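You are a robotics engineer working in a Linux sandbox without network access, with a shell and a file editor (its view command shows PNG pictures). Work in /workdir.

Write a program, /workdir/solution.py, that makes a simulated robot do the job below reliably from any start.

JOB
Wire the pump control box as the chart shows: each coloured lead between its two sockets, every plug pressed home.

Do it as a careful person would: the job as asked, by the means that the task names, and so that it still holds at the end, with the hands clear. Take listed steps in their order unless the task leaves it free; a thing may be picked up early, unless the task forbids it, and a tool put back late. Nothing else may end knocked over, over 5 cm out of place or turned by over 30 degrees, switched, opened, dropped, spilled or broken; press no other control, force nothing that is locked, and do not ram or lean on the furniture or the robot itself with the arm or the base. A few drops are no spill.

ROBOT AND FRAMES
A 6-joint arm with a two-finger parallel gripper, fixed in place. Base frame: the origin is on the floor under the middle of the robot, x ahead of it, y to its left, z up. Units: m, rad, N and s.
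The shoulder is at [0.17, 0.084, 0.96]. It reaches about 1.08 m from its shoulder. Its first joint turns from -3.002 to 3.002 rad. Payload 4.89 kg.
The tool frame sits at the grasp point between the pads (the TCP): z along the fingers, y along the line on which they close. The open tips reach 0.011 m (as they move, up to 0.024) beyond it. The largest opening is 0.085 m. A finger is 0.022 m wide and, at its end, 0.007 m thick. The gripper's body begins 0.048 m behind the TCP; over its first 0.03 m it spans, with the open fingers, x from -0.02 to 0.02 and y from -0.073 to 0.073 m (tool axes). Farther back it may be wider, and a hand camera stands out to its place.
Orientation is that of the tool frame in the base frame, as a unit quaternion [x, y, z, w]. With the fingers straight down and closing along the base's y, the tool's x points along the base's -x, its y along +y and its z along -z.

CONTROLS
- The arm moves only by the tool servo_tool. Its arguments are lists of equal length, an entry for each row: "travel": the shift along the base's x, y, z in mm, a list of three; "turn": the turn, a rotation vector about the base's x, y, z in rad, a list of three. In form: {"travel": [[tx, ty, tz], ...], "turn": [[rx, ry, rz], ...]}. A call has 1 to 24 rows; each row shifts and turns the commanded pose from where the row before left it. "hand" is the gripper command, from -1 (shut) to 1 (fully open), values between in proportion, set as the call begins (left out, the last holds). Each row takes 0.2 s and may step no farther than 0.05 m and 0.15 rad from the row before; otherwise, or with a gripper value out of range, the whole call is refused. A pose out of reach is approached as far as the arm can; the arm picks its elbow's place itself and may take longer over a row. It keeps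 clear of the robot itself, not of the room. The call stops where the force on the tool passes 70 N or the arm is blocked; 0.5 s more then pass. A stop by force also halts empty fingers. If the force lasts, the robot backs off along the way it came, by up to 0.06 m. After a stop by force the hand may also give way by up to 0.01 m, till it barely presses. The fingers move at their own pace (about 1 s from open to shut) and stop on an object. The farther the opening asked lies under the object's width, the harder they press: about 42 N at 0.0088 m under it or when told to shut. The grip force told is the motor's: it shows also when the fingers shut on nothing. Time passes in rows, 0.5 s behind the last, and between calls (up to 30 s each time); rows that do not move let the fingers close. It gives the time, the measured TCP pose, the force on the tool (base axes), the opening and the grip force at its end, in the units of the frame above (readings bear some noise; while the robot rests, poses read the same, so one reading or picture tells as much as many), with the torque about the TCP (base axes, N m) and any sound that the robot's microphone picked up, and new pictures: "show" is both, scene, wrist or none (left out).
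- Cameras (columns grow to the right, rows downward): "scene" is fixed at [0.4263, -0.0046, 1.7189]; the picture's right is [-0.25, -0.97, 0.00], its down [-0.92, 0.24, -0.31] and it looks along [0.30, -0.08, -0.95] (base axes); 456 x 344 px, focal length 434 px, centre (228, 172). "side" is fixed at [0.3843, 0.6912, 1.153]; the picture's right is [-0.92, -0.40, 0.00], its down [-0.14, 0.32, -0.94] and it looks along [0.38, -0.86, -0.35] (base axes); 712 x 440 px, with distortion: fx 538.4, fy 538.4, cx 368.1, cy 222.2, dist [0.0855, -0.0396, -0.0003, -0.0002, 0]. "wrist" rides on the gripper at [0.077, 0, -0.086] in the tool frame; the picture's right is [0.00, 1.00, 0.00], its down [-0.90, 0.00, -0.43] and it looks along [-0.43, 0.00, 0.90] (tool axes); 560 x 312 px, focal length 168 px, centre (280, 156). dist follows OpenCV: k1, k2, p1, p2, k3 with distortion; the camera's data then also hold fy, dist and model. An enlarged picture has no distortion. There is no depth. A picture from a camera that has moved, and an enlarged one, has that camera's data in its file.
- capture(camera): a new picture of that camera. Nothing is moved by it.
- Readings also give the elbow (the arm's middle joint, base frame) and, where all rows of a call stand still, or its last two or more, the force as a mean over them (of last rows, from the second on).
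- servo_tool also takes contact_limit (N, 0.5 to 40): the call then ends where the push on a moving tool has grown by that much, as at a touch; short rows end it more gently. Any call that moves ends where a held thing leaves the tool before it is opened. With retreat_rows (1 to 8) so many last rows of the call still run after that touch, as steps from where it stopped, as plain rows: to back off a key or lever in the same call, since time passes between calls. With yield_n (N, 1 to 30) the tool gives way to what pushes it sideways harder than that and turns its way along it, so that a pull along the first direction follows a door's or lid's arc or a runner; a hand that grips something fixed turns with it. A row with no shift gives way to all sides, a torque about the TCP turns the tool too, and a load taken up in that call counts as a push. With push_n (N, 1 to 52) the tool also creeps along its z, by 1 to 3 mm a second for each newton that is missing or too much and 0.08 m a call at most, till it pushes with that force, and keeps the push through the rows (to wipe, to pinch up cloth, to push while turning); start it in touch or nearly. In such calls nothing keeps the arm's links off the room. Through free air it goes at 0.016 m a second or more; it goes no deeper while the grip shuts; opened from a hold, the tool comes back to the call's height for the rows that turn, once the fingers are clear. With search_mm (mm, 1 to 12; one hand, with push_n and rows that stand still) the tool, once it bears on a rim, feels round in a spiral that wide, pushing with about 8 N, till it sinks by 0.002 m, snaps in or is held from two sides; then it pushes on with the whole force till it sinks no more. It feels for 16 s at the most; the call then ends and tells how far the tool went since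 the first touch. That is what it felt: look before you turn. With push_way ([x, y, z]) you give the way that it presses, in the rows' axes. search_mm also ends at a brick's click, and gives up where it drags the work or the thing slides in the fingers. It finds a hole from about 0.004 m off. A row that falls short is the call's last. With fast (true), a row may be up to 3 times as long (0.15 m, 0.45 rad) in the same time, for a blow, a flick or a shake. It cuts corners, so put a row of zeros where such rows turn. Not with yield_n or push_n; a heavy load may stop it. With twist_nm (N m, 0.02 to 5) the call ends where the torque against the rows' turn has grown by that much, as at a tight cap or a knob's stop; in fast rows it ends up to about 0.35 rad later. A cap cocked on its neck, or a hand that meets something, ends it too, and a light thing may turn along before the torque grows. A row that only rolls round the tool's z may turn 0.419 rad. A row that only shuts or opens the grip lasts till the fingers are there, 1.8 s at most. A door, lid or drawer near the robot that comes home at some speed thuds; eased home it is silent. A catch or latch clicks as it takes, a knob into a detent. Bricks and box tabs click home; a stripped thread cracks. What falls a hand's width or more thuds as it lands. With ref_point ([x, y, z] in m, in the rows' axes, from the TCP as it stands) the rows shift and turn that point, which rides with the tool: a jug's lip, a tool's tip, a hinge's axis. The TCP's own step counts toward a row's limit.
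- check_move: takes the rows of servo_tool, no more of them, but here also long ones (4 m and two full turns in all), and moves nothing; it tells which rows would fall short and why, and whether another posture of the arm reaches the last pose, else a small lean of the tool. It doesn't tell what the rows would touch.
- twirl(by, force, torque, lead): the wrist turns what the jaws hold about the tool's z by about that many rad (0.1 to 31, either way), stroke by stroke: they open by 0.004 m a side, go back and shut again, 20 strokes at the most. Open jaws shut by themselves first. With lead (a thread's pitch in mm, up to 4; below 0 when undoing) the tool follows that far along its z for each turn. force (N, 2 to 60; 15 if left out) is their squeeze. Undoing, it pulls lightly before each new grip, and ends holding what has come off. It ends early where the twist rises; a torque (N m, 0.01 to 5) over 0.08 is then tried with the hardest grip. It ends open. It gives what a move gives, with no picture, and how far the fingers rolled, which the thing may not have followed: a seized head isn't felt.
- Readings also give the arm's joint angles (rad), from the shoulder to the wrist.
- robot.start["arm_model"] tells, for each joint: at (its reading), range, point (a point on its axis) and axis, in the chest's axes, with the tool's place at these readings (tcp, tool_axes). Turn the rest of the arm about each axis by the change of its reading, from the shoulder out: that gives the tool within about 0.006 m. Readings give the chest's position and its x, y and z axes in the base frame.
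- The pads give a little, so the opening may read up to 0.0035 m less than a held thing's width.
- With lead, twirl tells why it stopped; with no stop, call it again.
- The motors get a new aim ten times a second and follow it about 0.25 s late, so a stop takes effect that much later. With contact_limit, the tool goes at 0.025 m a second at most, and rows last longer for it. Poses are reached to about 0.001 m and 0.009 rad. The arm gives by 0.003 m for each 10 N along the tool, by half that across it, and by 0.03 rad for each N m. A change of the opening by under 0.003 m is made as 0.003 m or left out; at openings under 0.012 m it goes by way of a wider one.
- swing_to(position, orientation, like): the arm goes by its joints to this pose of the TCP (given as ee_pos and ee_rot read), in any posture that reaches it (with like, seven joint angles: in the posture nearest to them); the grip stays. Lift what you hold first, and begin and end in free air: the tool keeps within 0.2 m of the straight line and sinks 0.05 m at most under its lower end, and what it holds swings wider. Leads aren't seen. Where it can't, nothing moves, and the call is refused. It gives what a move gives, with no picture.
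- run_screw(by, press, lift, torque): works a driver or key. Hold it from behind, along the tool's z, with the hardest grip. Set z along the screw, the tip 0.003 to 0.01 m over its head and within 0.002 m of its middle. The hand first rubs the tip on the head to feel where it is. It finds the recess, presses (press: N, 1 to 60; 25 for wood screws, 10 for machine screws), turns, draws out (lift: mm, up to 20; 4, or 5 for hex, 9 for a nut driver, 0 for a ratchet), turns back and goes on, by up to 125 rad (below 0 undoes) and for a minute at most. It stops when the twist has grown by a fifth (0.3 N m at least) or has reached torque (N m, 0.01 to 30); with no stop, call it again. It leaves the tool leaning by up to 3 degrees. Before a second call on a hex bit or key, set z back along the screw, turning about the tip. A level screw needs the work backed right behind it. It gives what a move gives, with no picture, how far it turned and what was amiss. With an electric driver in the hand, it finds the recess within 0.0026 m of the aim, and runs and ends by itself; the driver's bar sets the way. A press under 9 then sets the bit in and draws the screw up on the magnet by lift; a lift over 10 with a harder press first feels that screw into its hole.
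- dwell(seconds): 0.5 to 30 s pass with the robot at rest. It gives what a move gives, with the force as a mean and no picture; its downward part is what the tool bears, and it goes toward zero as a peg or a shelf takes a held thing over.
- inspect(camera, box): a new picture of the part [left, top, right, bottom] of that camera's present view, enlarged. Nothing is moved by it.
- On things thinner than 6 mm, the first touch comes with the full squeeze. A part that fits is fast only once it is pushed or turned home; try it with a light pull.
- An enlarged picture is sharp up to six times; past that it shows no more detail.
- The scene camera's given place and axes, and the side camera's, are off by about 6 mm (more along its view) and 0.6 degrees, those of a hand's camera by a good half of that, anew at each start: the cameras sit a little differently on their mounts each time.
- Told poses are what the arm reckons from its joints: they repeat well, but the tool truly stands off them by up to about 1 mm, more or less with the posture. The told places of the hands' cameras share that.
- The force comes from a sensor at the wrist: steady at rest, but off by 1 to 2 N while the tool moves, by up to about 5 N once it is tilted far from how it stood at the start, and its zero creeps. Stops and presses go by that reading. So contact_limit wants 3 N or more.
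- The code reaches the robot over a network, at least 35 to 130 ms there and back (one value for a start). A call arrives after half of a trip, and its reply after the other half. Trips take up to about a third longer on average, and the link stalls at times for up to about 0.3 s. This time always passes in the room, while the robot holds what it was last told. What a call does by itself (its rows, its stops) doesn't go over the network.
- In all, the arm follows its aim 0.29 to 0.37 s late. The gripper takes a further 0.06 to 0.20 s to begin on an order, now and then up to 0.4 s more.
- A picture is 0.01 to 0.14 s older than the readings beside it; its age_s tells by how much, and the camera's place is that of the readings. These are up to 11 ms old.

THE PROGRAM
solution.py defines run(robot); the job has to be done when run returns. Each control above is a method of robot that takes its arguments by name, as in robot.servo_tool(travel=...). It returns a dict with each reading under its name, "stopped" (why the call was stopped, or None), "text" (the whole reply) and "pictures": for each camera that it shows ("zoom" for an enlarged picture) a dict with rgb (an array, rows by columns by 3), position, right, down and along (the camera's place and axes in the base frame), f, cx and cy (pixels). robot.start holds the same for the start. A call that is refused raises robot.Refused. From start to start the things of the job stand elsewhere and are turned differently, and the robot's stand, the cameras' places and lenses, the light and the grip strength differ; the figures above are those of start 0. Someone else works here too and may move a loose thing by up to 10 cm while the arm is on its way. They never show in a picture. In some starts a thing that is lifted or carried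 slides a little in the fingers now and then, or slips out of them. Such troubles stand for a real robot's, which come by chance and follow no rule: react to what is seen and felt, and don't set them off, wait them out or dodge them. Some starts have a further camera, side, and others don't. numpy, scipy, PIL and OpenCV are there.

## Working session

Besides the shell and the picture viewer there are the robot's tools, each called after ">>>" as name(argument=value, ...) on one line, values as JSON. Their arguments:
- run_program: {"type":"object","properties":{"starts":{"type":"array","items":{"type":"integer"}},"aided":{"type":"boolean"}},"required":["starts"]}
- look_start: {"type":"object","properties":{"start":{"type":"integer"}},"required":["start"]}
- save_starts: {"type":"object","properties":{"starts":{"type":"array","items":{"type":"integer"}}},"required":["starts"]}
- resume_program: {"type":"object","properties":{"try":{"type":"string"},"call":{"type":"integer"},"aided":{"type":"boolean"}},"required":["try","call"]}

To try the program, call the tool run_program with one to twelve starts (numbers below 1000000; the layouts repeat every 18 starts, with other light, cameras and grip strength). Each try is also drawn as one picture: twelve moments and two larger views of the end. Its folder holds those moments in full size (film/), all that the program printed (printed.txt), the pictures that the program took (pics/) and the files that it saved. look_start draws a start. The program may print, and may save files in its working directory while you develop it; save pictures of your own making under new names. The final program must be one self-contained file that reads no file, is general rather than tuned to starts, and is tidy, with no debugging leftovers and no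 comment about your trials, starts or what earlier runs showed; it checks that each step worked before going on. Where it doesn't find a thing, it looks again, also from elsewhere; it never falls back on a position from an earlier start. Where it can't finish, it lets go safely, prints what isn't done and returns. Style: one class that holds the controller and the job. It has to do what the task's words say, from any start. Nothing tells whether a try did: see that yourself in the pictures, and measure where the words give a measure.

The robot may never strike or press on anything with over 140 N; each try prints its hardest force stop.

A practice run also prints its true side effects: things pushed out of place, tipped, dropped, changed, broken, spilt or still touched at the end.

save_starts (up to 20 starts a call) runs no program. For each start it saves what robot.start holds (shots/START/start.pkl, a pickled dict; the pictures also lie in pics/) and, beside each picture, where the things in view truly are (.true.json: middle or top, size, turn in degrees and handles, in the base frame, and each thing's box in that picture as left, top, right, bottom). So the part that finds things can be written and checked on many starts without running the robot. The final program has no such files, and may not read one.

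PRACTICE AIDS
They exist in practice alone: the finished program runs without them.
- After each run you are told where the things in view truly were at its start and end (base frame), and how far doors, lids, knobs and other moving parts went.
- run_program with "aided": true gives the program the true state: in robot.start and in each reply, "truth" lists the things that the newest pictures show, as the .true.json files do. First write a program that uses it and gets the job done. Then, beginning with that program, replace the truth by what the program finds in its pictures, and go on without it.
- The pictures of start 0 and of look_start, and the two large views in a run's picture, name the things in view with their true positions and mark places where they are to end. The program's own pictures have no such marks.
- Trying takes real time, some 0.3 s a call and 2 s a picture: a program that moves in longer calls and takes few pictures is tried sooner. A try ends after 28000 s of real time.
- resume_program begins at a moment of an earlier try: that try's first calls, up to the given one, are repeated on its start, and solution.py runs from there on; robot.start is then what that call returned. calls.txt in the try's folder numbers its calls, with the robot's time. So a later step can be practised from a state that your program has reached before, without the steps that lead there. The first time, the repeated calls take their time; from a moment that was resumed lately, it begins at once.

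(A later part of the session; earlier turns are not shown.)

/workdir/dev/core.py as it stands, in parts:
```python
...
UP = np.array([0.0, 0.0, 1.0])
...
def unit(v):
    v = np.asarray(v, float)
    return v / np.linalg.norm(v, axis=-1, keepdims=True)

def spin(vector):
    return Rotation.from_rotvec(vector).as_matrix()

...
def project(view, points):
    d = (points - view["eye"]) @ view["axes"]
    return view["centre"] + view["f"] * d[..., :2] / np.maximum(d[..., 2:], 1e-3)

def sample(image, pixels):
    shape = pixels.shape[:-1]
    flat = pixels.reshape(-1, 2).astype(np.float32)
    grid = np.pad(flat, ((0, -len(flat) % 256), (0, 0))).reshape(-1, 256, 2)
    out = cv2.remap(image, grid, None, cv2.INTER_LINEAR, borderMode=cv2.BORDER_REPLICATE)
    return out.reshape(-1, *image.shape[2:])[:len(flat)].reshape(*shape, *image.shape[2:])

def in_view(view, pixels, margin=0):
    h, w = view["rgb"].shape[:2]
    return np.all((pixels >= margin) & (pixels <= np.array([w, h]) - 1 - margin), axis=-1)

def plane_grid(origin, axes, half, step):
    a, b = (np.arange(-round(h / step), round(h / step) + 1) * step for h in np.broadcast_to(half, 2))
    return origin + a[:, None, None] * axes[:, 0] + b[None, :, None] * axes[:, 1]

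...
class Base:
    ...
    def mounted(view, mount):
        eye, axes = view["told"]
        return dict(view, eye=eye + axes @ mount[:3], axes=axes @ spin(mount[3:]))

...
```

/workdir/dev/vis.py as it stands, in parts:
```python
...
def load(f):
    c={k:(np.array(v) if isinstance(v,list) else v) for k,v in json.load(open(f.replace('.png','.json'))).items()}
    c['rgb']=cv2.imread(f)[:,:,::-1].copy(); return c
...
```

```bash
cd /workdir; cat dev/plugs.py; echo -----; cat dev/t6.py; echo ------; cat dev/t4.py; echo -----; cat dev/t5.py; echo ------; cat solution.py; echo -----; cat dev/lib.py
```

```text
from core import *
COLOURS = {"brown": (0.49, 0.30, 0.21), "red": (0.64, 0.18, 0.18), "orange": (0.58, 0.32, 0.10), "green": (0.22, 0.55, 0.23),
           "blue": (0.15, 0.29, 0.56), "purple": (0.32, 0.20, 0.48), "black": (0.333, 0.333, 0.334)}
BENCH_TINTS = ((0.37, 0.35, 0.28), (0.40, 0.36, 0.24), (0.47, 0.38, 0.15))
# along (mm from shoulder), radius, angle round the rim, normal (along, sideways)
def outline():
    rows = [(s, 6.5, 0, 0, 1) for s in (2, 5, 8, 11, 14, 17, 20, 22.5)]
    rows += [(29, 3.6, 0, 0, 1), (32, 3.0, 0, 0, 1), (36, 2.0, 0, 0, 1)]
    rows += [(0, 6.2, -a, -1, 0.3) for a in (35, 50, 60)]
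    rows += [(23.5, 6.2, 35, 1, 0.6)]
    rows = np.array(rows + [(s, r, 180 - a, t, -n) for s, r, a, t, n in rows], float)
    return rows[:, 0] / 1000, rows[:, 1] / 1000, np.radians(rows[:, 2]), unit(rows[:, 3:])
OUTLINE = outline()

def colour_map(rgb, white, colour):
    rgb = cv2.GaussianBlur(rgb, (0, 0), 0.8) / (white / white.mean())
    level = rgb.mean(-1)
    tint = (rgb - level[..., None]) / (3 * level[..., None] + 15)
    def distance(reference):
        reference = np.float32(reference) - np.float32(1 / 3)
        share = np.clip(tint @ reference / (reference @ reference + 1e-9), 0.7, 1.25)
        return np.linalg.norm(tint - share[..., None] * reference, axis=-1)
    others = [c for name, c in COLOURS.items() if name != colour] + list(BENCH_TINTS)
    if colour == "black":
        bright = np.percentile(level, 75)
        dark = np.clip(np.log(0.75 * bright / (level + 1)) / np.log(2.0), 0, 1)
        others = others[:6]
        return np.float32(dark * np.clip(0.5 + (np.min([distance(c) for c in others], 0) - distance(COLOURS[colour])) / 0.04, 0, 1))
    return np.float32(np.clip(0.5 + (np.min([distance(c) for c in others], 0) - distance(COLOURS[colour])) / 0.04, 0, 1))

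def plug_score(view, shoulder, axis, margin):
    """shoulder (N,3), axis (N,3) from the pin to the cable"""
    along, radius, angle, normal = OUTLINE
    sight = unit(shoulder + 0.012 * axis - view["eye"])
    side = unit(np.cross(axis, sight) + 1e-9)
    lengthwise = np.cross(sight, side)
    rim = np.cross(axis, side)
    rim *= np.sign(np.sum(rim * lengthwise, -1, keepdims=True))
    basis = np.stack([shoulder, axis, side, rim, lengthwise], 1).astype(np.float32)
    edge = np.column_stack([np.ones_like(along), along, radius * np.cos(angle), radius * np.sin(angle), 0 * along])
    out = np.column_stack([0 * along, 0 * along, normal[:, 1], 0 * along, normal[:, 0]])
    core = np.array([[1, s, 0, 0, 0] for s in (0.003, 0.009, 0.015, 0.021, 0.027)])
    weights = np.vstack([edge - out * np.minimum(margin, radius)[:, None], edge + out * margin, core]).astype(np.float32)
    pixels = project(view, weights @ basis)
    values = sample(view["map"], pixels)
    n = len(along)
    seen = in_view(view, pixels)
    contrast = (values[:, :n] - values[:, n:2 * n]) * (seen[:, :n] & seen[:, n:2 * n])
    return 0.75 * contrast.mean(1) + 0.25 * (values * seen)[:, 2 * n:].mean(1) 

def fit_plug(views, middle, axis, flat=False, spread=(0.002, 0.15), margins=(2, 1.5, 1.2, 1, 0.8, 0.6, 0.5, 0.5)):
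    rng = np.random.default_rng(0)
    mean = np.r_[middle, axis]
    cov = np.diag(np.repeat(spread, 3) ** 2 * (np.tile([1, 1, 0], 2) if flat else 1))
    for margin in margins:
        x = rng.multivariate_normal(mean, cov, 400)
        x[:, 3:] = unit(x[:, 3:])
        score = np.mean([plug_score(v, x[:, :3] - 0.012 * x[:, 3:], x[:, 3:], margin / 1000) for v in views], 0)
        elite = x[np.argsort(-score)[:40]]
        mean, cov = elite.mean(0), 1.3 * np.cov(elite.T)
    axis = unit(mean[3:])
    shoulder = mean[:3] - 0.012 * axis
    return shoulder, axis, [float(plug_score(v, shoulder[None], axis[None], 0.0015)[0]) for v in views]

def find_plugs(views, points, flat, most=4):
    depth = []
    for view in views:
        inside = cv2.distanceTransform(np.uint8(view["map"] > 0.5), cv2.DIST_L2, 5)
        pixels = project(view, points)
        scale = (points - view["eye"]) @ view["axes"][:, 2] / view["f"]
        depth.append(sample(inside, pixels) * scale * in_view(view, pixels))
    depth = np.array(depth)
    thick = np.minimum(depth, 0.006).mean(0) - np.maximum(depth.min(0) - 0.009, 0)
    order = np.argsort(-thick)
    seeds = points[order[thick[order] > 0.0033]]
    seeds = seeds[np.sort(np.unique(np.round(seeds / 0.004), axis=0, return_index=True)[1])][:400]
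    if not len(seeds):
        return []
    k = np.arange(24 if flat else 120)
    z = 0 * k if flat else 1 - (2 * k + 1) / len(k)
    a = k * (np.pi / 12 if flat else 2.39996)
    axes = np.column_stack([np.sqrt(1 - z * z) * np.cos(a), np.sqrt(1 - z * z) * np.sin(a), z])
    middle, axis = np.repeat(seeds, len(axes), 0), np.tile(axes, (len(seeds), 1))
    score = np.mean([plug_score(v, middle - 0.012 * axis, axis, 0.0025) for v in views], 0)
    found = []
    for _ in range(most):
        i = np.argmax(score)
        if score[i] < 0.3:
            break
        found.append(fit_plug(views, middle[i], axis[i], flat))
        score[(np.linalg.norm(middle - middle[i], axis=1) < 0.013) & (axis @ axis[i] > 0)] = 0
    found.sort(key=lambda plug: -np.mean(plug[2]))
    return [p for i, p in enumerate(found) if all(np.linalg.norm(p[0] + 0.012 * p[1] - q[0] - 0.012 * q[1]) > 0.012 for q in found[:i])]
-----
from plugs import *
import pickle,glob,json,re,time
class R: start={}
W={0:[177,162,148],17:[217,198,177],1:[225,203,180],12:[180,172,157],13:[176,180,178],15:[155,154,145],3:[194,176,156],4:[249,230,205],5:[201,186,171],7:[184,176,163],8:[168,157,142],9:[188,169,147]}
for f in sorted(glob.glob('../runs/00[89]*/data2.pkl')):
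    D=pickle.load(open(f,'rb')); b=Base(R); b.mount=D['mount']; b.box=D['box']
    n=int(re.search(r'start(\d+)',f).group(1)); t0=time.time()
    T=json.load(open(f'../shots/{n}/pics/000_scene.true.json'))['things']
    Rb=spin(UP*b.box[3])
    g=plane_grid(b.box[:3]-UP*0.0355,Rb,(0.35,0.55),0.002).reshape(-1,3)
    l=(g-b.box[:3])@Rb; g=g[(abs(l[:,0]+.004)>0.115)|(abs(l[:,1])>0.155)]
    out=f'{n}: '
    for c in COLOURS:
        res=[]
        for v in D['over']:
            v=b.mounted(v,b.mount); v['map']=colour_map(v['rgb'],np.float32(W[n]),c)
            res+=find_plugs([v],g[in_view(v,project(v,g))],True)
        res.sort(key=lambda p:-p[2][0]); res=[p for i,p in enumerate(res) if all(np.linalg.norm(p[0]-q[0])>0.012 for q in res[:i])]
        out+=f' {c}['
        for p in res[:3]:
            tt=[t for t in T if t['name']==c+' plug']
            e=''
            if tt:
                t=min(tt,key=lambda t:np.linalg.norm(t['centre']-p[0])); d=(p[0]+p[1]*0.0115-t['centre'])
                e=f'/{np.linalg.norm(d[:2])*1000:.0f}/{(np.degrees(np.arctan2(p[1][1],p[1][0]))-t["yaw"])%180-90:.0f}'
            out+=f'{p[2][0]:.2f}{e} '
        out+=']'
    print(out,round(time.time()-t0,1))
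------
from core import *
import core,pickle,glob
class R: start={}
def dots(view,origin,axes):
    step=0.001
    grid=plane_grid(origin,axes,(0.25,0.36),step)
    px=project(view,grid)
    rgb=sample(view['rgb'],px)
    low=np.log(rgb.min(-1)+25)
    r=np.hypot(*np.mgrid[-13:14,-13:14])
    sc=np.pad(cv2.matchTemplate(low,np.clip(r-7,0,1).astype(np.float32),cv2.TM_CCOEFF_NORMED),13)*in_view(view,px,5)
    rows,cols=peaks(sc,0.55,15,26)
    return grid[rows,cols],sc[rows,cols]
ims=[]
for f in sorted(glob.glob('../runs/00[89]*/data.pkl')):
    D=pickle.load(open(f,'rb')); b=Base(R); b.mount=D['mount']; b.box=D['box']; b.box[:3]+=spin(UP*b.box[3])@[0.0034,0,0]
    r=b.calibrate(D['cal']); print(f[8:20],r[1].round(3),(b.mount*1000).round(1),b.box.round(4))
    D['mount']=b.mount; D['box']=b.box; pickle.dump(D,open(f.replace('data','data2'),'wb'))
    v=b.mounted(D['chart'],b.mount); best=[]
    for yaw in (-0.3,-0.15,0,0.15,0.3):
        axes=spin(UP*(b.box[3]+yaw))@spin([0,-np.radians(58),0])
        o=b.box[:3]+spin(UP*b.box[3])@[0.27,0,0.08]
        P,sc=dots(v,o,axes)
        pairs=match_layout(((P-o)@axes)[:,:2],0.01,(0.8,1.6))
        if len(pairs)>len(best): best=pairs; PP=P; ax=axes; ss=sc
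    s,k=np.array(best).T; seen=project(v,PP[k])
    fit=least_squares(lambda x:(project(v,x[:3]+LAYOUT[s]*1.15@(spin(x[3:])@ax).T)-seen).ravel(),np.r_[o,0,0,0])
    A=spin(fit.x[3:])@ax
    print('    ',len(best),ss[k].min().round(2),np.std(fit.fun).round(2),fit.x[:3].round(3),'tilt',np.degrees(np.arcsin(A[2,0])).round(1),'roll',np.degrees(A[2,1]).round(1),'eye z',v['eye'][2].round(3))
    g=plane_grid(fit.x[:3],-A,(0.2,0.25),0.001); ims.append(sample(v['rgb'],project(v,g)).astype(np.uint8))
cv2.imwrite('m1.png',np.vstack([np.hstack(ims[k:k+3]) for k in (0,3)])[:,:,::-1])
-----
exec(open('t4.py').read().split('ims=[]')[0])
import json,re
np.set_printoptions(linewidth=200,precision=2,suppress=True)
rows={}
for f in sorted(glob.glob('../runs/00[89]*/data2.pkl')):
    D=pickle.load(open(f,'rb')); b=Base(R); b.mount=D['mount']; b.box=D['box']
    v=b.mounted(D['chart'],b.mount); best=[]
    for yaw in (-0.2,0,0.2):
        axes=spin(UP*(b.box[3]+yaw))@spin([0,-np.radians(60),0])
        o=b.box[:3]+spin(UP*b.box[3])@[0.27,0,0.08]
        P,sc=dots(v,o,axes)
        pairs=match_layout(((P-o)@axes)[:,:2],0.01,(0.8,1.6))
        if len(pairs)>len(best): best=pairs; PP=P; ax=axes; ss=sc
    s,k=np.array(best).T; seen=project(v,PP[k])
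    fit=least_squares(lambda x:(project(v,x[:3]+LAYOUT[s]*1.135@(spin(x[3:])@ax).T)-seen).ravel(),np.r_[o,0,0,0])
    A=spin(fit.x[3:])@ax
    blur=cv2.blur(v['rgb'],(3,3))
    col=sample(blur,project(v,fit.x[:3]+LAYOUT*1.135@A.T))
    white=np.median(sample(blur,project(v,fit.x[:3]+np.array([[u,w,0] for u in np.linspace(-.1,.1,9) for w in (-.19,.19)])@A.T)),0)
    wb=white/white.mean()
    n=int(re.search(r'start(\d+)',f).group(1)); print(n,white)
    for nm,i in zip('brown blue green red black orange purple'.split(),(0,1,2,4,6,8,9)): rows.setdefault('dot '+nm,[]).append(col[i]/white)
    T=json.load(open(f'../shots/{n}/pics/000_scene.true.json'))['things']
    for t in T:
        if 'plug' in t['name']:
            for v in D['over']:
                v=b.mounted(v,b.mount); u=project(v,np.array(t['centre']))
                if in_view(v,u,10):
                    tab=np.median(v['rgb'].reshape(-1,3),0); rows.setdefault('table',[]).append(tab/wb)
                    rows.setdefault(t['name'],[]).append(sample(cv2.blur(v['rgb'],(5,5)),u[None])[0]/wb/(tab/wb).mean())
for k,v in rows.items():
    v=np.array(v); c=v/v.sum(1,keepdims=True); print(f'{k:12s}',np.median(v,0),v.std(0),'chroma',np.median(c,0),c.std(0).round(3), len(v))
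------
import sys,pickle,time
sys.path.insert(0,'/workdir/dev')
from core import *
def run(robot):
    t0=time.time()
    b=Base(robot); D={}
    c=robot.start['pictures']['scene']
    aim=c['position']+c['along']*(0.78-c['position'][2])/c['along'][2]
    front=-unit(aim*[1,1,0])
    b.servo([(b.pose[0]*[1,1,0]+UP*1.1,b.pose[1]),b.view_pose(aim,front,75,0.42)])
    D['first']=v=b.picture(aim,0.19)
    b.box=b.spot_box(v,aim); print(b.box)
    if b.box is None:
        pickle.dump(D,open('data.pkl','wb')); return
    front=spin(UP*b.box[3])@[-1,0,0]; left=np.cross(front,UP)
    C=b.box[:3].copy(); D['box0']=b.box.copy()
    b.servo([b.view_pose(C-front*0.26+UP*0.08,front,35,0.5)])
    D['chart']=b.picture(C-front*0.26+UP*0.08,0.22)
    D['cal']=[]
    for a,e in [(60,55),(0,85),(0,42),(-60,55)]:
        b.servo([b.view_pose(C,spin(UP*np.radians(a))@front,e,0.25)])
        D['cal'].append(b.picture(C,0.1))
    print(b.calibrate(D['cal']),(b.mount*1000).round(1),b.box.round(4))
    D['over']=[]
    for s in (-1,1):
        T=C+left*s*0.28-UP*0.04+front*0.03
        b.servo([b.view_pose(T,front,80,0.45)])
        for u in (-0.14,0.14): D['over'].append(b.picture(T+front*u,0.16))
    D['mount']=b.mount; D['box']=b.box
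    pickle.dump(D,open('data.pkl','wb')); print('real',time.time()-t0)
-----
import numpy as np, time
from scipy.spatial.transform import Rotation as Rot
Z=np.array([0,0,1.])
def unit(v): v=np.asarray(v,float); return v/np.linalg.norm(v)
def frame(z,x):
    z=unit(z); x=unit(np.asarray(x,float)-z*np.dot(x,z)); return np.column_stack([x,np.cross(z,x),z])
def az(a): return np.array([np.cos(np.radians(a)),np.sin(np.radians(a)),0])
def proj(c,P):
    d=np.asarray(P)-c['position']; z=d@c['along']
    return np.stack([c['cx']+c['f']*(d@c['right'])/z,c['cy']+c['f']*(d@c['down'])/z],-1)
class A:
    def __init__(s,robot): s.r=robot; s.last=robot.start; s.cams=dict(robot.start['pictures']); s.t0=time.time()
    @property
    def p(s): return np.array(s.last['ee_pos'])
    @property
    def R(s): return Rot.from_quat(s.last['ee_rot']).as_matrix()
    def go(s,p=None,R=None,step=0.04,rstep=0.14,ref=None,tag='',**kw):
        R=s.R if R is None else R
        ref=np.zeros(3) if ref is None else np.asarray(ref)
        a=s.p+s.R@ref
        p=a if p is None else np.asarray(p,float)
        rv=Rot.from_matrix(R@s.R.T).as_rotvec()
        n=int(max(1,np.ceil(np.linalg.norm(p-a)/step),np.ceil(np.linalg.norm(rv)/rstep)))
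        R0=s.R
        pts=[a+(p-a)*k/n-Rot.from_rotvec(rv*k/n).as_matrix()@R0@ref for k in range(n+1)]
        tr=(np.diff(pts,axis=0)*1000).tolist()
        for i in range(0,n,24):
            t=tr[i:i+24]
            s.last=s.r.servo_tool(travel=t,turn=[rv.__truediv__(n).tolist()]*len(t),**kw)
            if s.last['stopped']: break
        s.rep(tag,np.linalg.norm(s.p+s.R@ref-p))
        return s.last
    def rep(s,tag,err=0):
        l=s.last
        print(f"{tag} t={l['clock']} real={time.time()-s.t0:.0f} p={l['ee_pos']} err={err*1000:.1f} F={l['wrist_force']} T={l['wrist_torque']} open={l['opening']} g={l['grip_force']} q={l['joint angles']} stop={l['stopped']}", [x for x in l['text'].split('\n') if 'sound' in x or 'click' in x or 'heard' in x])
    def hand(s,w,n=1,**kw):
        s.last=s.r.servo_tool(travel=[[0,0,0]]*n,turn=[[0,0,0]]*n,hand=float(np.clip(w/0.085*2-1,-1,1)),**kw); s.rep('hand'); return s.last
    def zoom(s,cam,P,half):
        c=s.cams[cam] if cam!='wrist' else s.wcam()
        u=proj(c,P); h=half*c['f']/((np.asarray(P)-c['position'])@c['along'])
        H,W={'wrist':(312,560),'scene':(344,456),'side':(440,712)}[cam]
        w=h*W/H
        b=[max(0,u[0]-w),max(0,u[1]-h),min(W,u[0]+w),min(H,u[1]+h)]
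        try: r=s.r.inspect(camera=cam,box=[int(round(x)) for x in b])
        except Exception as e: print('zoom refused',e); return None
        return r
    def wcam(s):
        R=s.R
        return dict(position=s.p+R@[0.077,0,-0.086],right=R[:,1],down=R@[-0.9026,0,-0.4305],along=R@[-0.4305,0,0.9026],f=168.5,cx=280,cy=156)
def truth(r,name): return [t for t in r.get('truth',[]) if t['name']==name]
```

```bash
cd /workdir; python3 -c "
import pickle,pprint
s=pickle.load(open('shots/0/start.pkl','rb'))
print(s.keys())
pprint.pprint(s['arm_model'])
print(s['text'])
"; ls runs/007_start0 runs/007_start0/pics; cat runs/007_start0/printed.txt | cut -c1-400; cat dev/vis.py dev/mont.py dev/last.sh
```

```text
dict_keys(['stopped', 'text', 'clock', 'ee_pos', 'ee_rot', 'wrist_force', 'wrist_torque', 'opening', 'grip_force', 'joint angles', 'elbow', 'chest position', 'chest axes', 'pictures', 'arm_model'])
{'at': [-0.91874, -0.09844, 0.0, 1.8593, 1.75964, 1.56957, -0.91804],
 'axis': [[0.0, 0.0, 1.0],
          [0.7948, 0.6069, 0.0],
          [0.0, 0.0, 0.0],
          [0.7948, 0.6069, 0.0],
          [-0.7948, -0.6069, 0.0],
          [-0.6069, 0.7948, 0.0012],
          [0.0003, 0.0017, -1.0]],
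 'point': [[0.06, 0.0, 0.0],
           [0.1697, 0.0837, 0.0],
           [0.1697, 0.0837, 0.0],
           [0.0402, 0.0374, 0.4229],
           [0.2738, -0.2685, 0.3489],
           [0.3748, -0.1914, 0.3489],
           [0.4355, -0.2707, 0.2488]],
 'range': [[-2.96706, 2.96706],
           [-1.65806, 1.95477],
           [0.0, 0.0],
           [0.03491, 2.86234],
           [-1.15192, 4.76475],
           [-2.96706, 2.96706],
           [-3.05433, 3.05433]],
 'slides': [False, False, False, False, False, False, False],
 'tcp': [0.4355, -0.2705, 0.1067],
 'tool_axes': [[-1.0, 0.0007, -0.0003],
               [0.0007, 1.0, 0.0017],
               [0.0003, 0.0017, -1.0]]}
clock: 0.0
ee_pos: [0.4356, -0.2706, 1.0666]
ee_rot: [0.0, 1.0, 0.001, 0.0]
wrist_force: [0.0, 0.0, 0.0]
wrist_torque: [0.0, 0.0, 0.0]
opening: 0.0851
grip_force: 0.1
joint angles: [-0.918, -0.098, 0.0, 1.859, 1.759, 1.569, -0.918]
elbow: [0.04, 0.0371, 1.3829]
chest position: [-0.0002, -0.0, 0.96]
chest axes: [[1.0, 0.0, 0.0], [0.0, 1.0, 0.0], [0.0, 0.0, 1.0]]
runs/007_start0:
calls.txt
film
film.png
pics
printed.txt
solution.py

runs/007_start0/pics:
000_scene.json
000_scene.png
000_side.json
000_side.png
000_wrist.json
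000_wrist.png
005_zoom.json
005_zoom.png
008_zoom.json
008_zoom.png
012_zoom.json
012_zoom.png
015_zoom.json
015_zoom.png
016_wrist.json
016_wrist.png
018_zoom.json
018_zoom.png
 t=2.9 real=1 p=[0.599, 0.1008, 0.9503] err=1.3 F=[0.2, 0.0, 0.9] T=[0.0, -0.01, 0.01] open=0.0851 g=0.1 q=[-0.061, 0.202, 0.0, 1.855, 2.056, 1.573, -0.061] stop=None []
 t=4.7 real=1 p=[0.5716, 0.0974, 0.7953] err=0.9 F=[-0.2, 1.0, -0.3] T=[-0.09, -0.05, 0.05] open=0.0851 g=0.0 q=[-0.12, 0.545, 0.0, 1.778, 1.89, 1.47, 0.206] stop=None []
 t=5.6 real=1 p=[0.5716, 0.0974, 0.7954] err=1.0 F=[-0.2, 0.8, -0.1] T=[-0.07, -0.05, 0.04] open=0.0851 g=0.2 q=[-0.12, 0.543, 0.0, 1.778, 1.89, 1.47, 0.208] stop=None []
 t=7.2 real=2 p=[0.6857, 0.1989, 0.7967] err=2.3 F=[0.0, 0.3, -0.4] T=[0.01, -0.03, 0.01] open=0.0851 g=0.0 q=[0.058, 0.81, 0.0, 1.286, 1.662, 1.452, 0.276] stop=None []
 t=8.1 real=3 p=[0.6852, 0.1976, 0.7958] err=1.7 F=[0.5, 0.5, 0.3] T=[-0.05, 0.02, 0.04] open=0.0851 g=0.0 q=[0.051, 0.799, 0.0, 1.309, 1.686, 1.44, 0.264] stop=None []
 t=10.4 real=4 p=[0.727, -0.0718, 0.8319] err=0.5 F=[0.3, 1.0, -0.1] T=[-0.11, 0.03, 0.06] open=0.0851 g=0.0 q=[-0.267, 0.826, 0.0, 1.154, 1.548, 1.681, -0.237] stop=None []
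 t=11.4 real=4 p=[0.727, -0.0717, 0.8319] err=0.5 F=[0.3, 1.3, -0.8] T=[-0.13, 0.07, 0.07] open=0.0851 g=0.0 q=[-0.265, 0.826, 0.0, 1.155, 1.55, 1.686, -0.243] stop=None []
 t=14.3 real=5 p=[0.829, -0.245, 0.8031] err=53.2 F=[0.1, 0.5, 0.3] T=[-0.02, -0.04, 0.02] open=0.0851 g=0.0 q=[-0.447, 1.408, 0.0, 0.072, 1.047, 1.665, -0.195] stop=None []
 t=16.1 real=5 p=[0.8288, -0.2482, 0.8029] err=50.9 F=[0.1, 0.5, 0.5] T=[-0.06, -0.05, 0.02] open=0.0851 g=0.1 q=[-0.45, 1.431, 0.0, 0.024, 1.025, 1.663, -0.192] stop=None []
 t=19.9 real=7 p=[0.7011, -0.0003, 0.9499] err=1.1 F=[-2.5, -0.8, 0.9] T=[0.07, -0.16, 0.06] open=0.0851 g=0.1 q=[-0.29, 0.332, 0.0, 2.152, 3.246, 1.368, -0.206] stop=None []
import cv2, json, numpy as np
def load(f):
    c={k:(np.array(v) if isinstance(v,list) else v) for k,v in json.load(open(f.replace('.png','.json'))).items()}
    c['rgb']=cv2.imread(f)[:,:,::-1].copy(); return c
def proj(c,P):
    d=np.asarray(P)-c['position']; z=d@c['along']
    return np.stack([c['cx']+c['f']*(d@c['right'])/z,c['cy']+c['f']*(d@c['down'])/z],-1)
def ray(c,u):
    u=np.asarray(u,float)
    d=c['along']+((u[...,0:1]-c['cx'])*c['right']+(u[...,1:2]-c['cy'])*c['down'])/c['f']; return d/np.linalg.norm(d,axis=-1,keepdims=True)
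def rect(c,z,x0,x1,y0,y1,res):
    xs=np.arange(x1,x0,-res); ys=np.arange(y1,y0,-res)
    P=np.stack(np.broadcast_arrays(xs[:,None],ys[None,:],z),-1)
    u=(proj(c,P)-0.5).astype(np.float32)
    return cv2.remap(c['rgb'],u[...,0],u[...,1],cv2.INTER_LINEAR)
import cv2, numpy as np, sys
def mont(files, cols, out, scale=1.0):
    ims=[cv2.imread(f) for f in files]
    ims=[cv2.resize(i,None,fx=scale,fy=scale,interpolation=cv2.INTER_CUBIC if scale>1 else cv2.INTER_AREA) for i in ims if i is not None]
    h=max(i.shape[0] for i in ims); w=max(i.shape[1] for i in ims)
    rows=(len(ims)+cols-1)//cols
    M=np.zeros((rows*h,cols*w,3),np.uint8)
    for k,i in enumerate(ims):
        M[k//cols*h:k//cols*h+i.shape[0],k%cols*w:k%cols*w+i.shape[1]]=i
        cv2.putText(M,files[k].split('/')[-1][:-4] if len(set(f.split('/')[-1] for f in files))>1 else files[k].split('/')[-3],(k%cols*w+3,k//cols*h+14),0,0.5,(0,255,255),1)
    cv2.imwrite(out,M)
if __name__=='__main__':
    mont(sys.argv[4:],int(sys.argv[2]),sys.argv[1],float(sys.argv[3]))
#!/bin/bash
# usage: last.sh cols scale pattern
R=$(ls -d /workdir/runs/* | tail -1); cd /workdir
python3 dev/mont.py dev/m1.png ${1:-3} ${2:-0.9} $(ls $R/pics/*.png | grep -v /000_ | grep -E "${3:-.}")
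```

View /workdir/start0/pics/000_side.png

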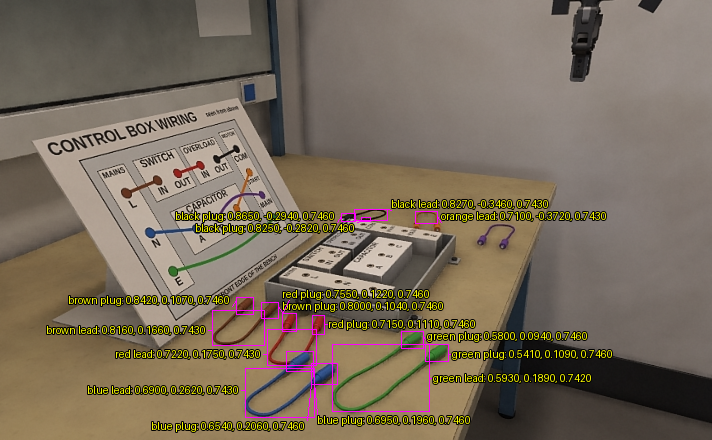

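```bash
cd /workdir/dev; cat > t7.py <<'EOF'
from plugs import *
import pickle,glob,json,re,time
class R: start={}
ims=[]
for f in sorted(glob.glob('../runs/00[89]*/data2.pkl'),key=lambda f:int(re.search(r'start(\d+)',f).group(1))):
    D=pickle.load(open(f,'rb')); b=Base(R); b.mount=D['mount']; b.box=D['box']
    n=int(re.search(r'start(\d+)',f).group(1))
    Rb=spin(UP*b.box[3])
    g=plane_grid(b.box[:3]-UP*0.0355+Rb@[0.03,0,0],-Rb,(0.29,0.5),0.0016)
    out=np.zeros(g.shape,np.float32); w=np.zeros(g.shape[:2])-9
    for v in D['over']:
        v=b.mounted(v,b.mount); px=project(v,g); ok=in_view(v,px)
        h,ww=v['rgb'].shape[:2]
        q=-np.linalg.norm(px/[ww,h]-[.5,.4],axis=-1); m=ok&(q>w)
        out[m]=sample(v['rgb'],px)[m]; w[m]=q[m]
    out=out.astype(np.uint8).copy(); cv2.putText(out,f'{n} {b.box[:2].round(2)}',(5,20),0,0.6,(255,255,0),2); ims.append(out)
cv2.imwrite('m1.png',np.vstack([np.hstack(ims[k:k+3]) for k in (0,3,6,9)])[:,:,::-1])
EOF
python3 t7.py
```

```text
(no output)
```

View /workdir/dev/m1.png

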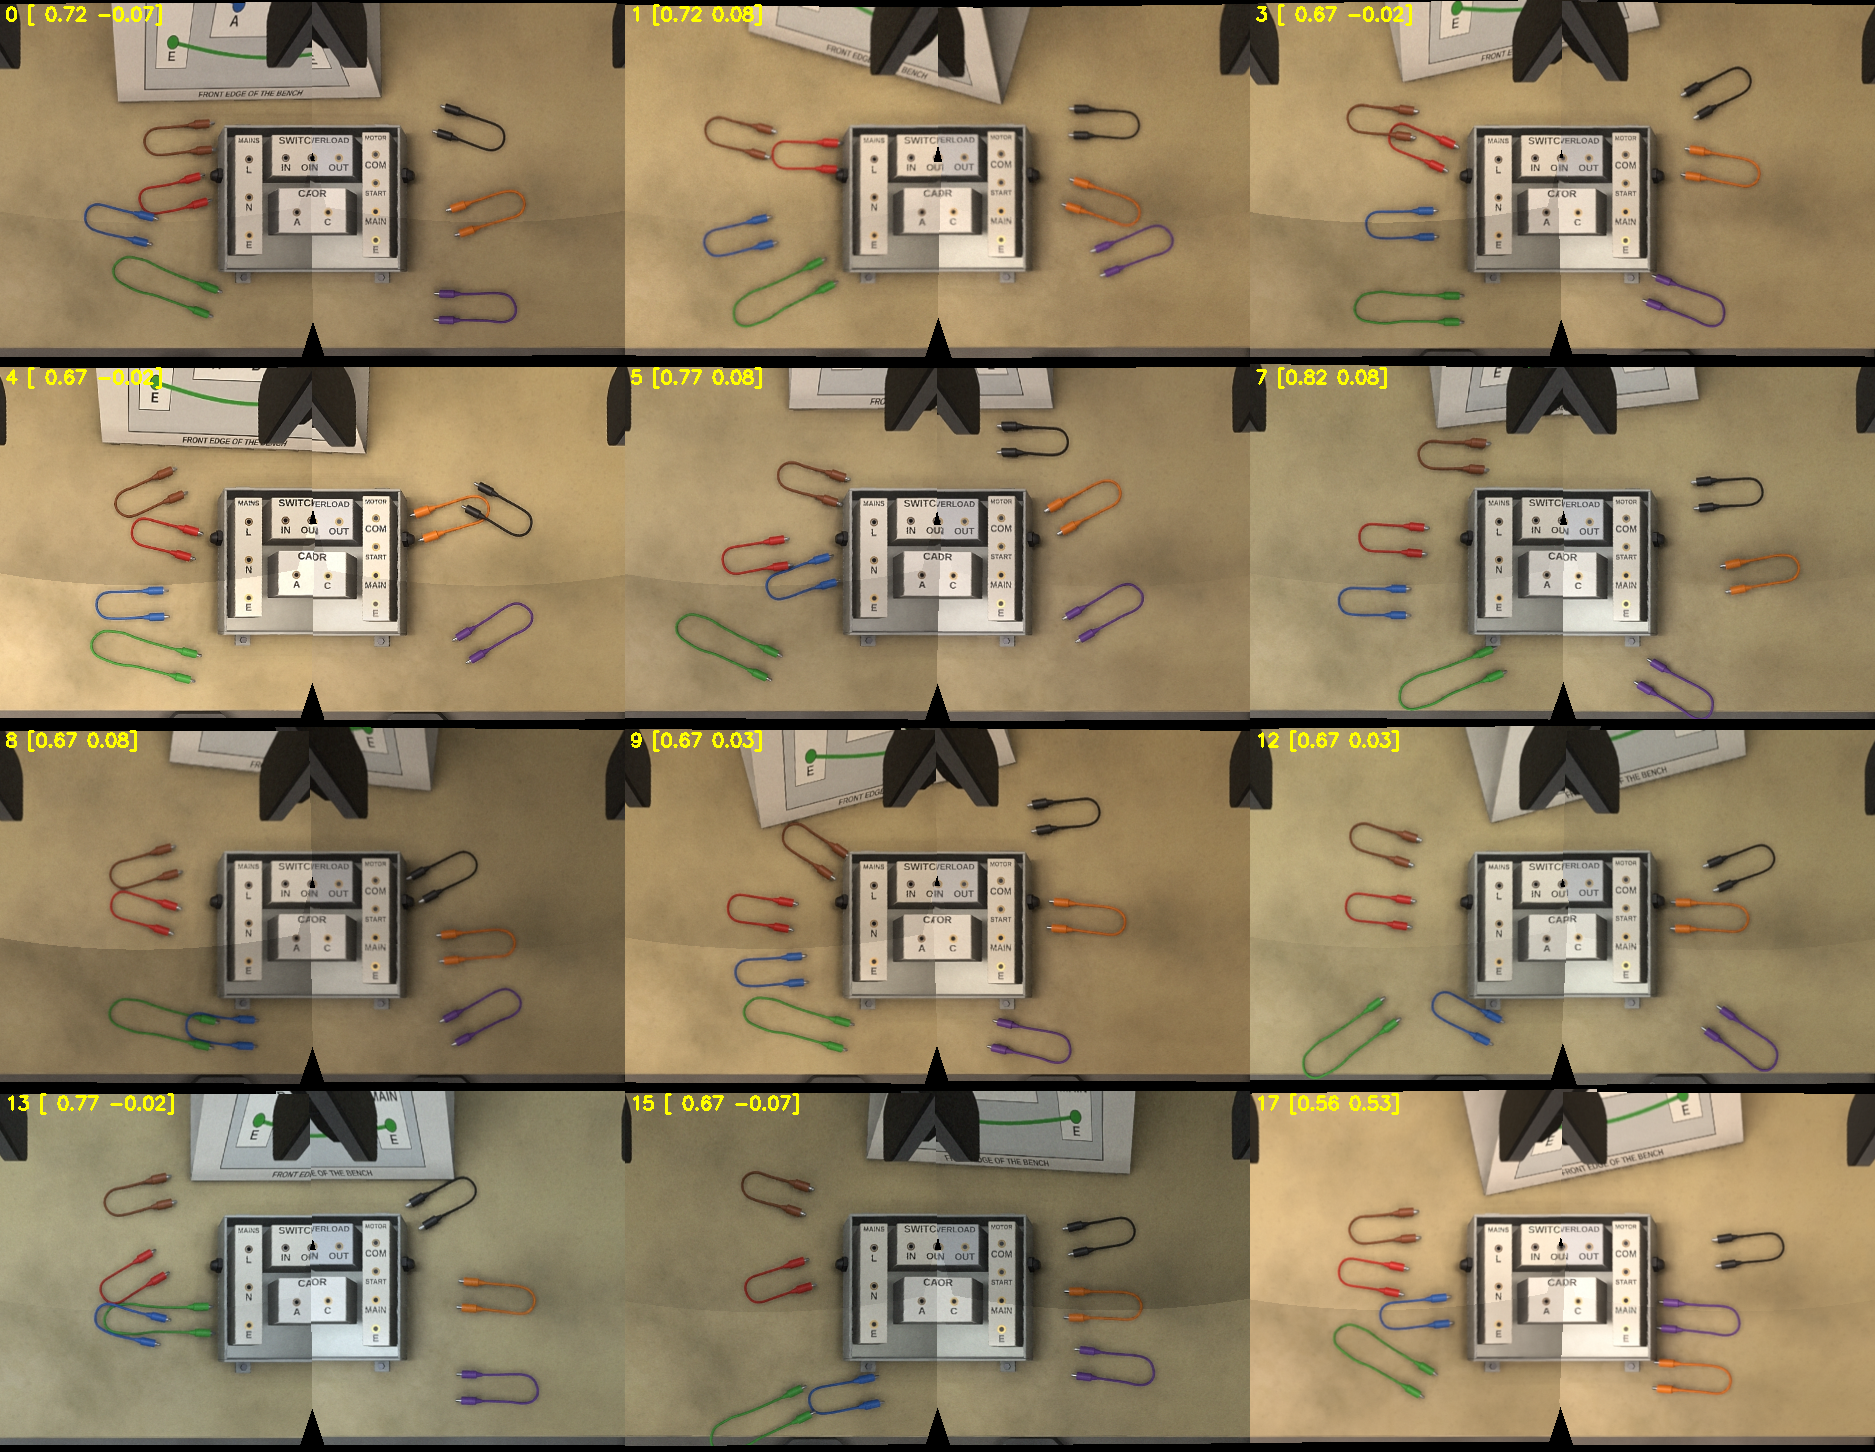

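```bash
cd /workdir/dev; cat > t8.py <<'EOF'
from core import *
import pickle,json
s=pickle.load(open('../shots/0/start.pkl','rb'))
m={k:np.array(v) for k,v in s['arm_model'].items()}
P,A=m['point'],m['axis']
flat=lambda v:np.linalg.norm(np.cross(v,A[1]))
print('upper',flat(P[3]-P[1]),'fore',flat(P[4]-P[3]),'h',(P[6]-P[0])@A[1],'l5',(P[5]-P[6])@A[5],'l6',(m['tcp']-P[5])@A[6],'sh',flat(P[1]-P[0]))
base=np.array(s['chest position'])+P[0]
h=(P[6]-P[0])@A[1]; l5=(P[5]-P[6])@A[5]; l6=(m['tcp']-P[5])@A[6]; L=flat(P[3]-P[1])+flat(P[4]-P[3])
def slack(p,z):
    W=p-l6*z-base
    az=np.arctan2(W[1],W[0])-np.arcsin(h/np.hypot(*W[:2])); n=np.array([-np.sin(az),np.cos(az),0])
    w=unit(np.cross(n,z)); return L-np.linalg.norm(W+l5*w-h*n)
for n in range(18):
    T=json.load(open(f'../shots/{n}/pics/000_scene.true.json'))['things']
    out=f'{n}: '
    for c in ('black','brown','red','blue','green'):
        pl=[t for t in T if t['name']==c+' plug']; ld=[t for t in T if t['name']==c+' lead']
        if not pl or not ld: continue
        mid=np.mean([t['centre'] for t in pl],0)
        r=[]
        for t in pl:
            d=np.array([np.cos(np.radians(t['yaw'])),np.sin(np.radians(t['yaw'])),0]); d*=np.sign(d@(mid-ld[0]['centre']))
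            r.append([slack(np.array(t['centre'])-0.018*(z:=np.cos(a)*d-np.sin(a)*UP),z) for a in np.radians([35,45,60,90])])
        r=np.max(r,0)*1000
        if r[0]<25: out+=f"{c} {mid[:2].round(2)} {r.round()}  "
    print(out, 'z',sorted(set(round(t['centre'][2],3) for t in T if 'plug' in t['name'])))
EOF
python3 t8.py
```

```text
upper 0.42496749441243453 fore 0.391950370216365 h 0.13415956999999998 l5 0.09998658999999999 l6 0.24208373999999996 sh 5.217000000000416e-05
0: red [0.74 0.12] [  9.  51. 119. 264.]   z [0.746]
1: brown [0.81 0.36] [-103.  -66.   -8.  106.]   z [0.746]
2: black [ 0.82 -0.15] [-27.   9.  62. 166.]  blue [0.74 0.31] [-15.  23.  83. 202.]   z [0.746]
3: black [ 0.83 -0.24] [-51. -17.  35. 136.]   z [0.746]
4:  z [0.746]
5: brown [0.89 0.25] [-144. -106.  -45.   78.]  red [0.79 0.33] [-101.  -60.    7.  148.]   z [0.746]
6: brown [0.83 0.27] [-115.  -74.   -6.  136.]   z [0.746]
7:  z [0.746]
8:  z [0.746]
9: brown [0.77 0.2 ] [ 15.  49. 101. 200.]   z [0.746]
10:  z [0.746]
11: brown [0.78 0.35] [-59. -23.  33. 141.]   z [0.746]
12: red [0.69 0.29] [ 25.  63. 125. 251.]   z [0.746]
13: red [0.81 0.24] [-86. -45.  23. 165.]   z [0.746, 0.747]
14:  z [0.746]
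15: brown [0.82 0.15] [-57. -18.  45. 175.]   z [0.746]
16: black [ 0.77 -0.18] [-44.  -2.  67. 213.]   z [0.746]
17: black [0.79 0.39] [-113.  -73.   -9.  122.]  brown [0.46 0.78] [-177. -136.  -68.   75.]  red [0.38 0.73] [-80. -41.  21. 147.]  blue [0.4  0.64] [-31.  11.  79. 223.]   z [0.746]
```

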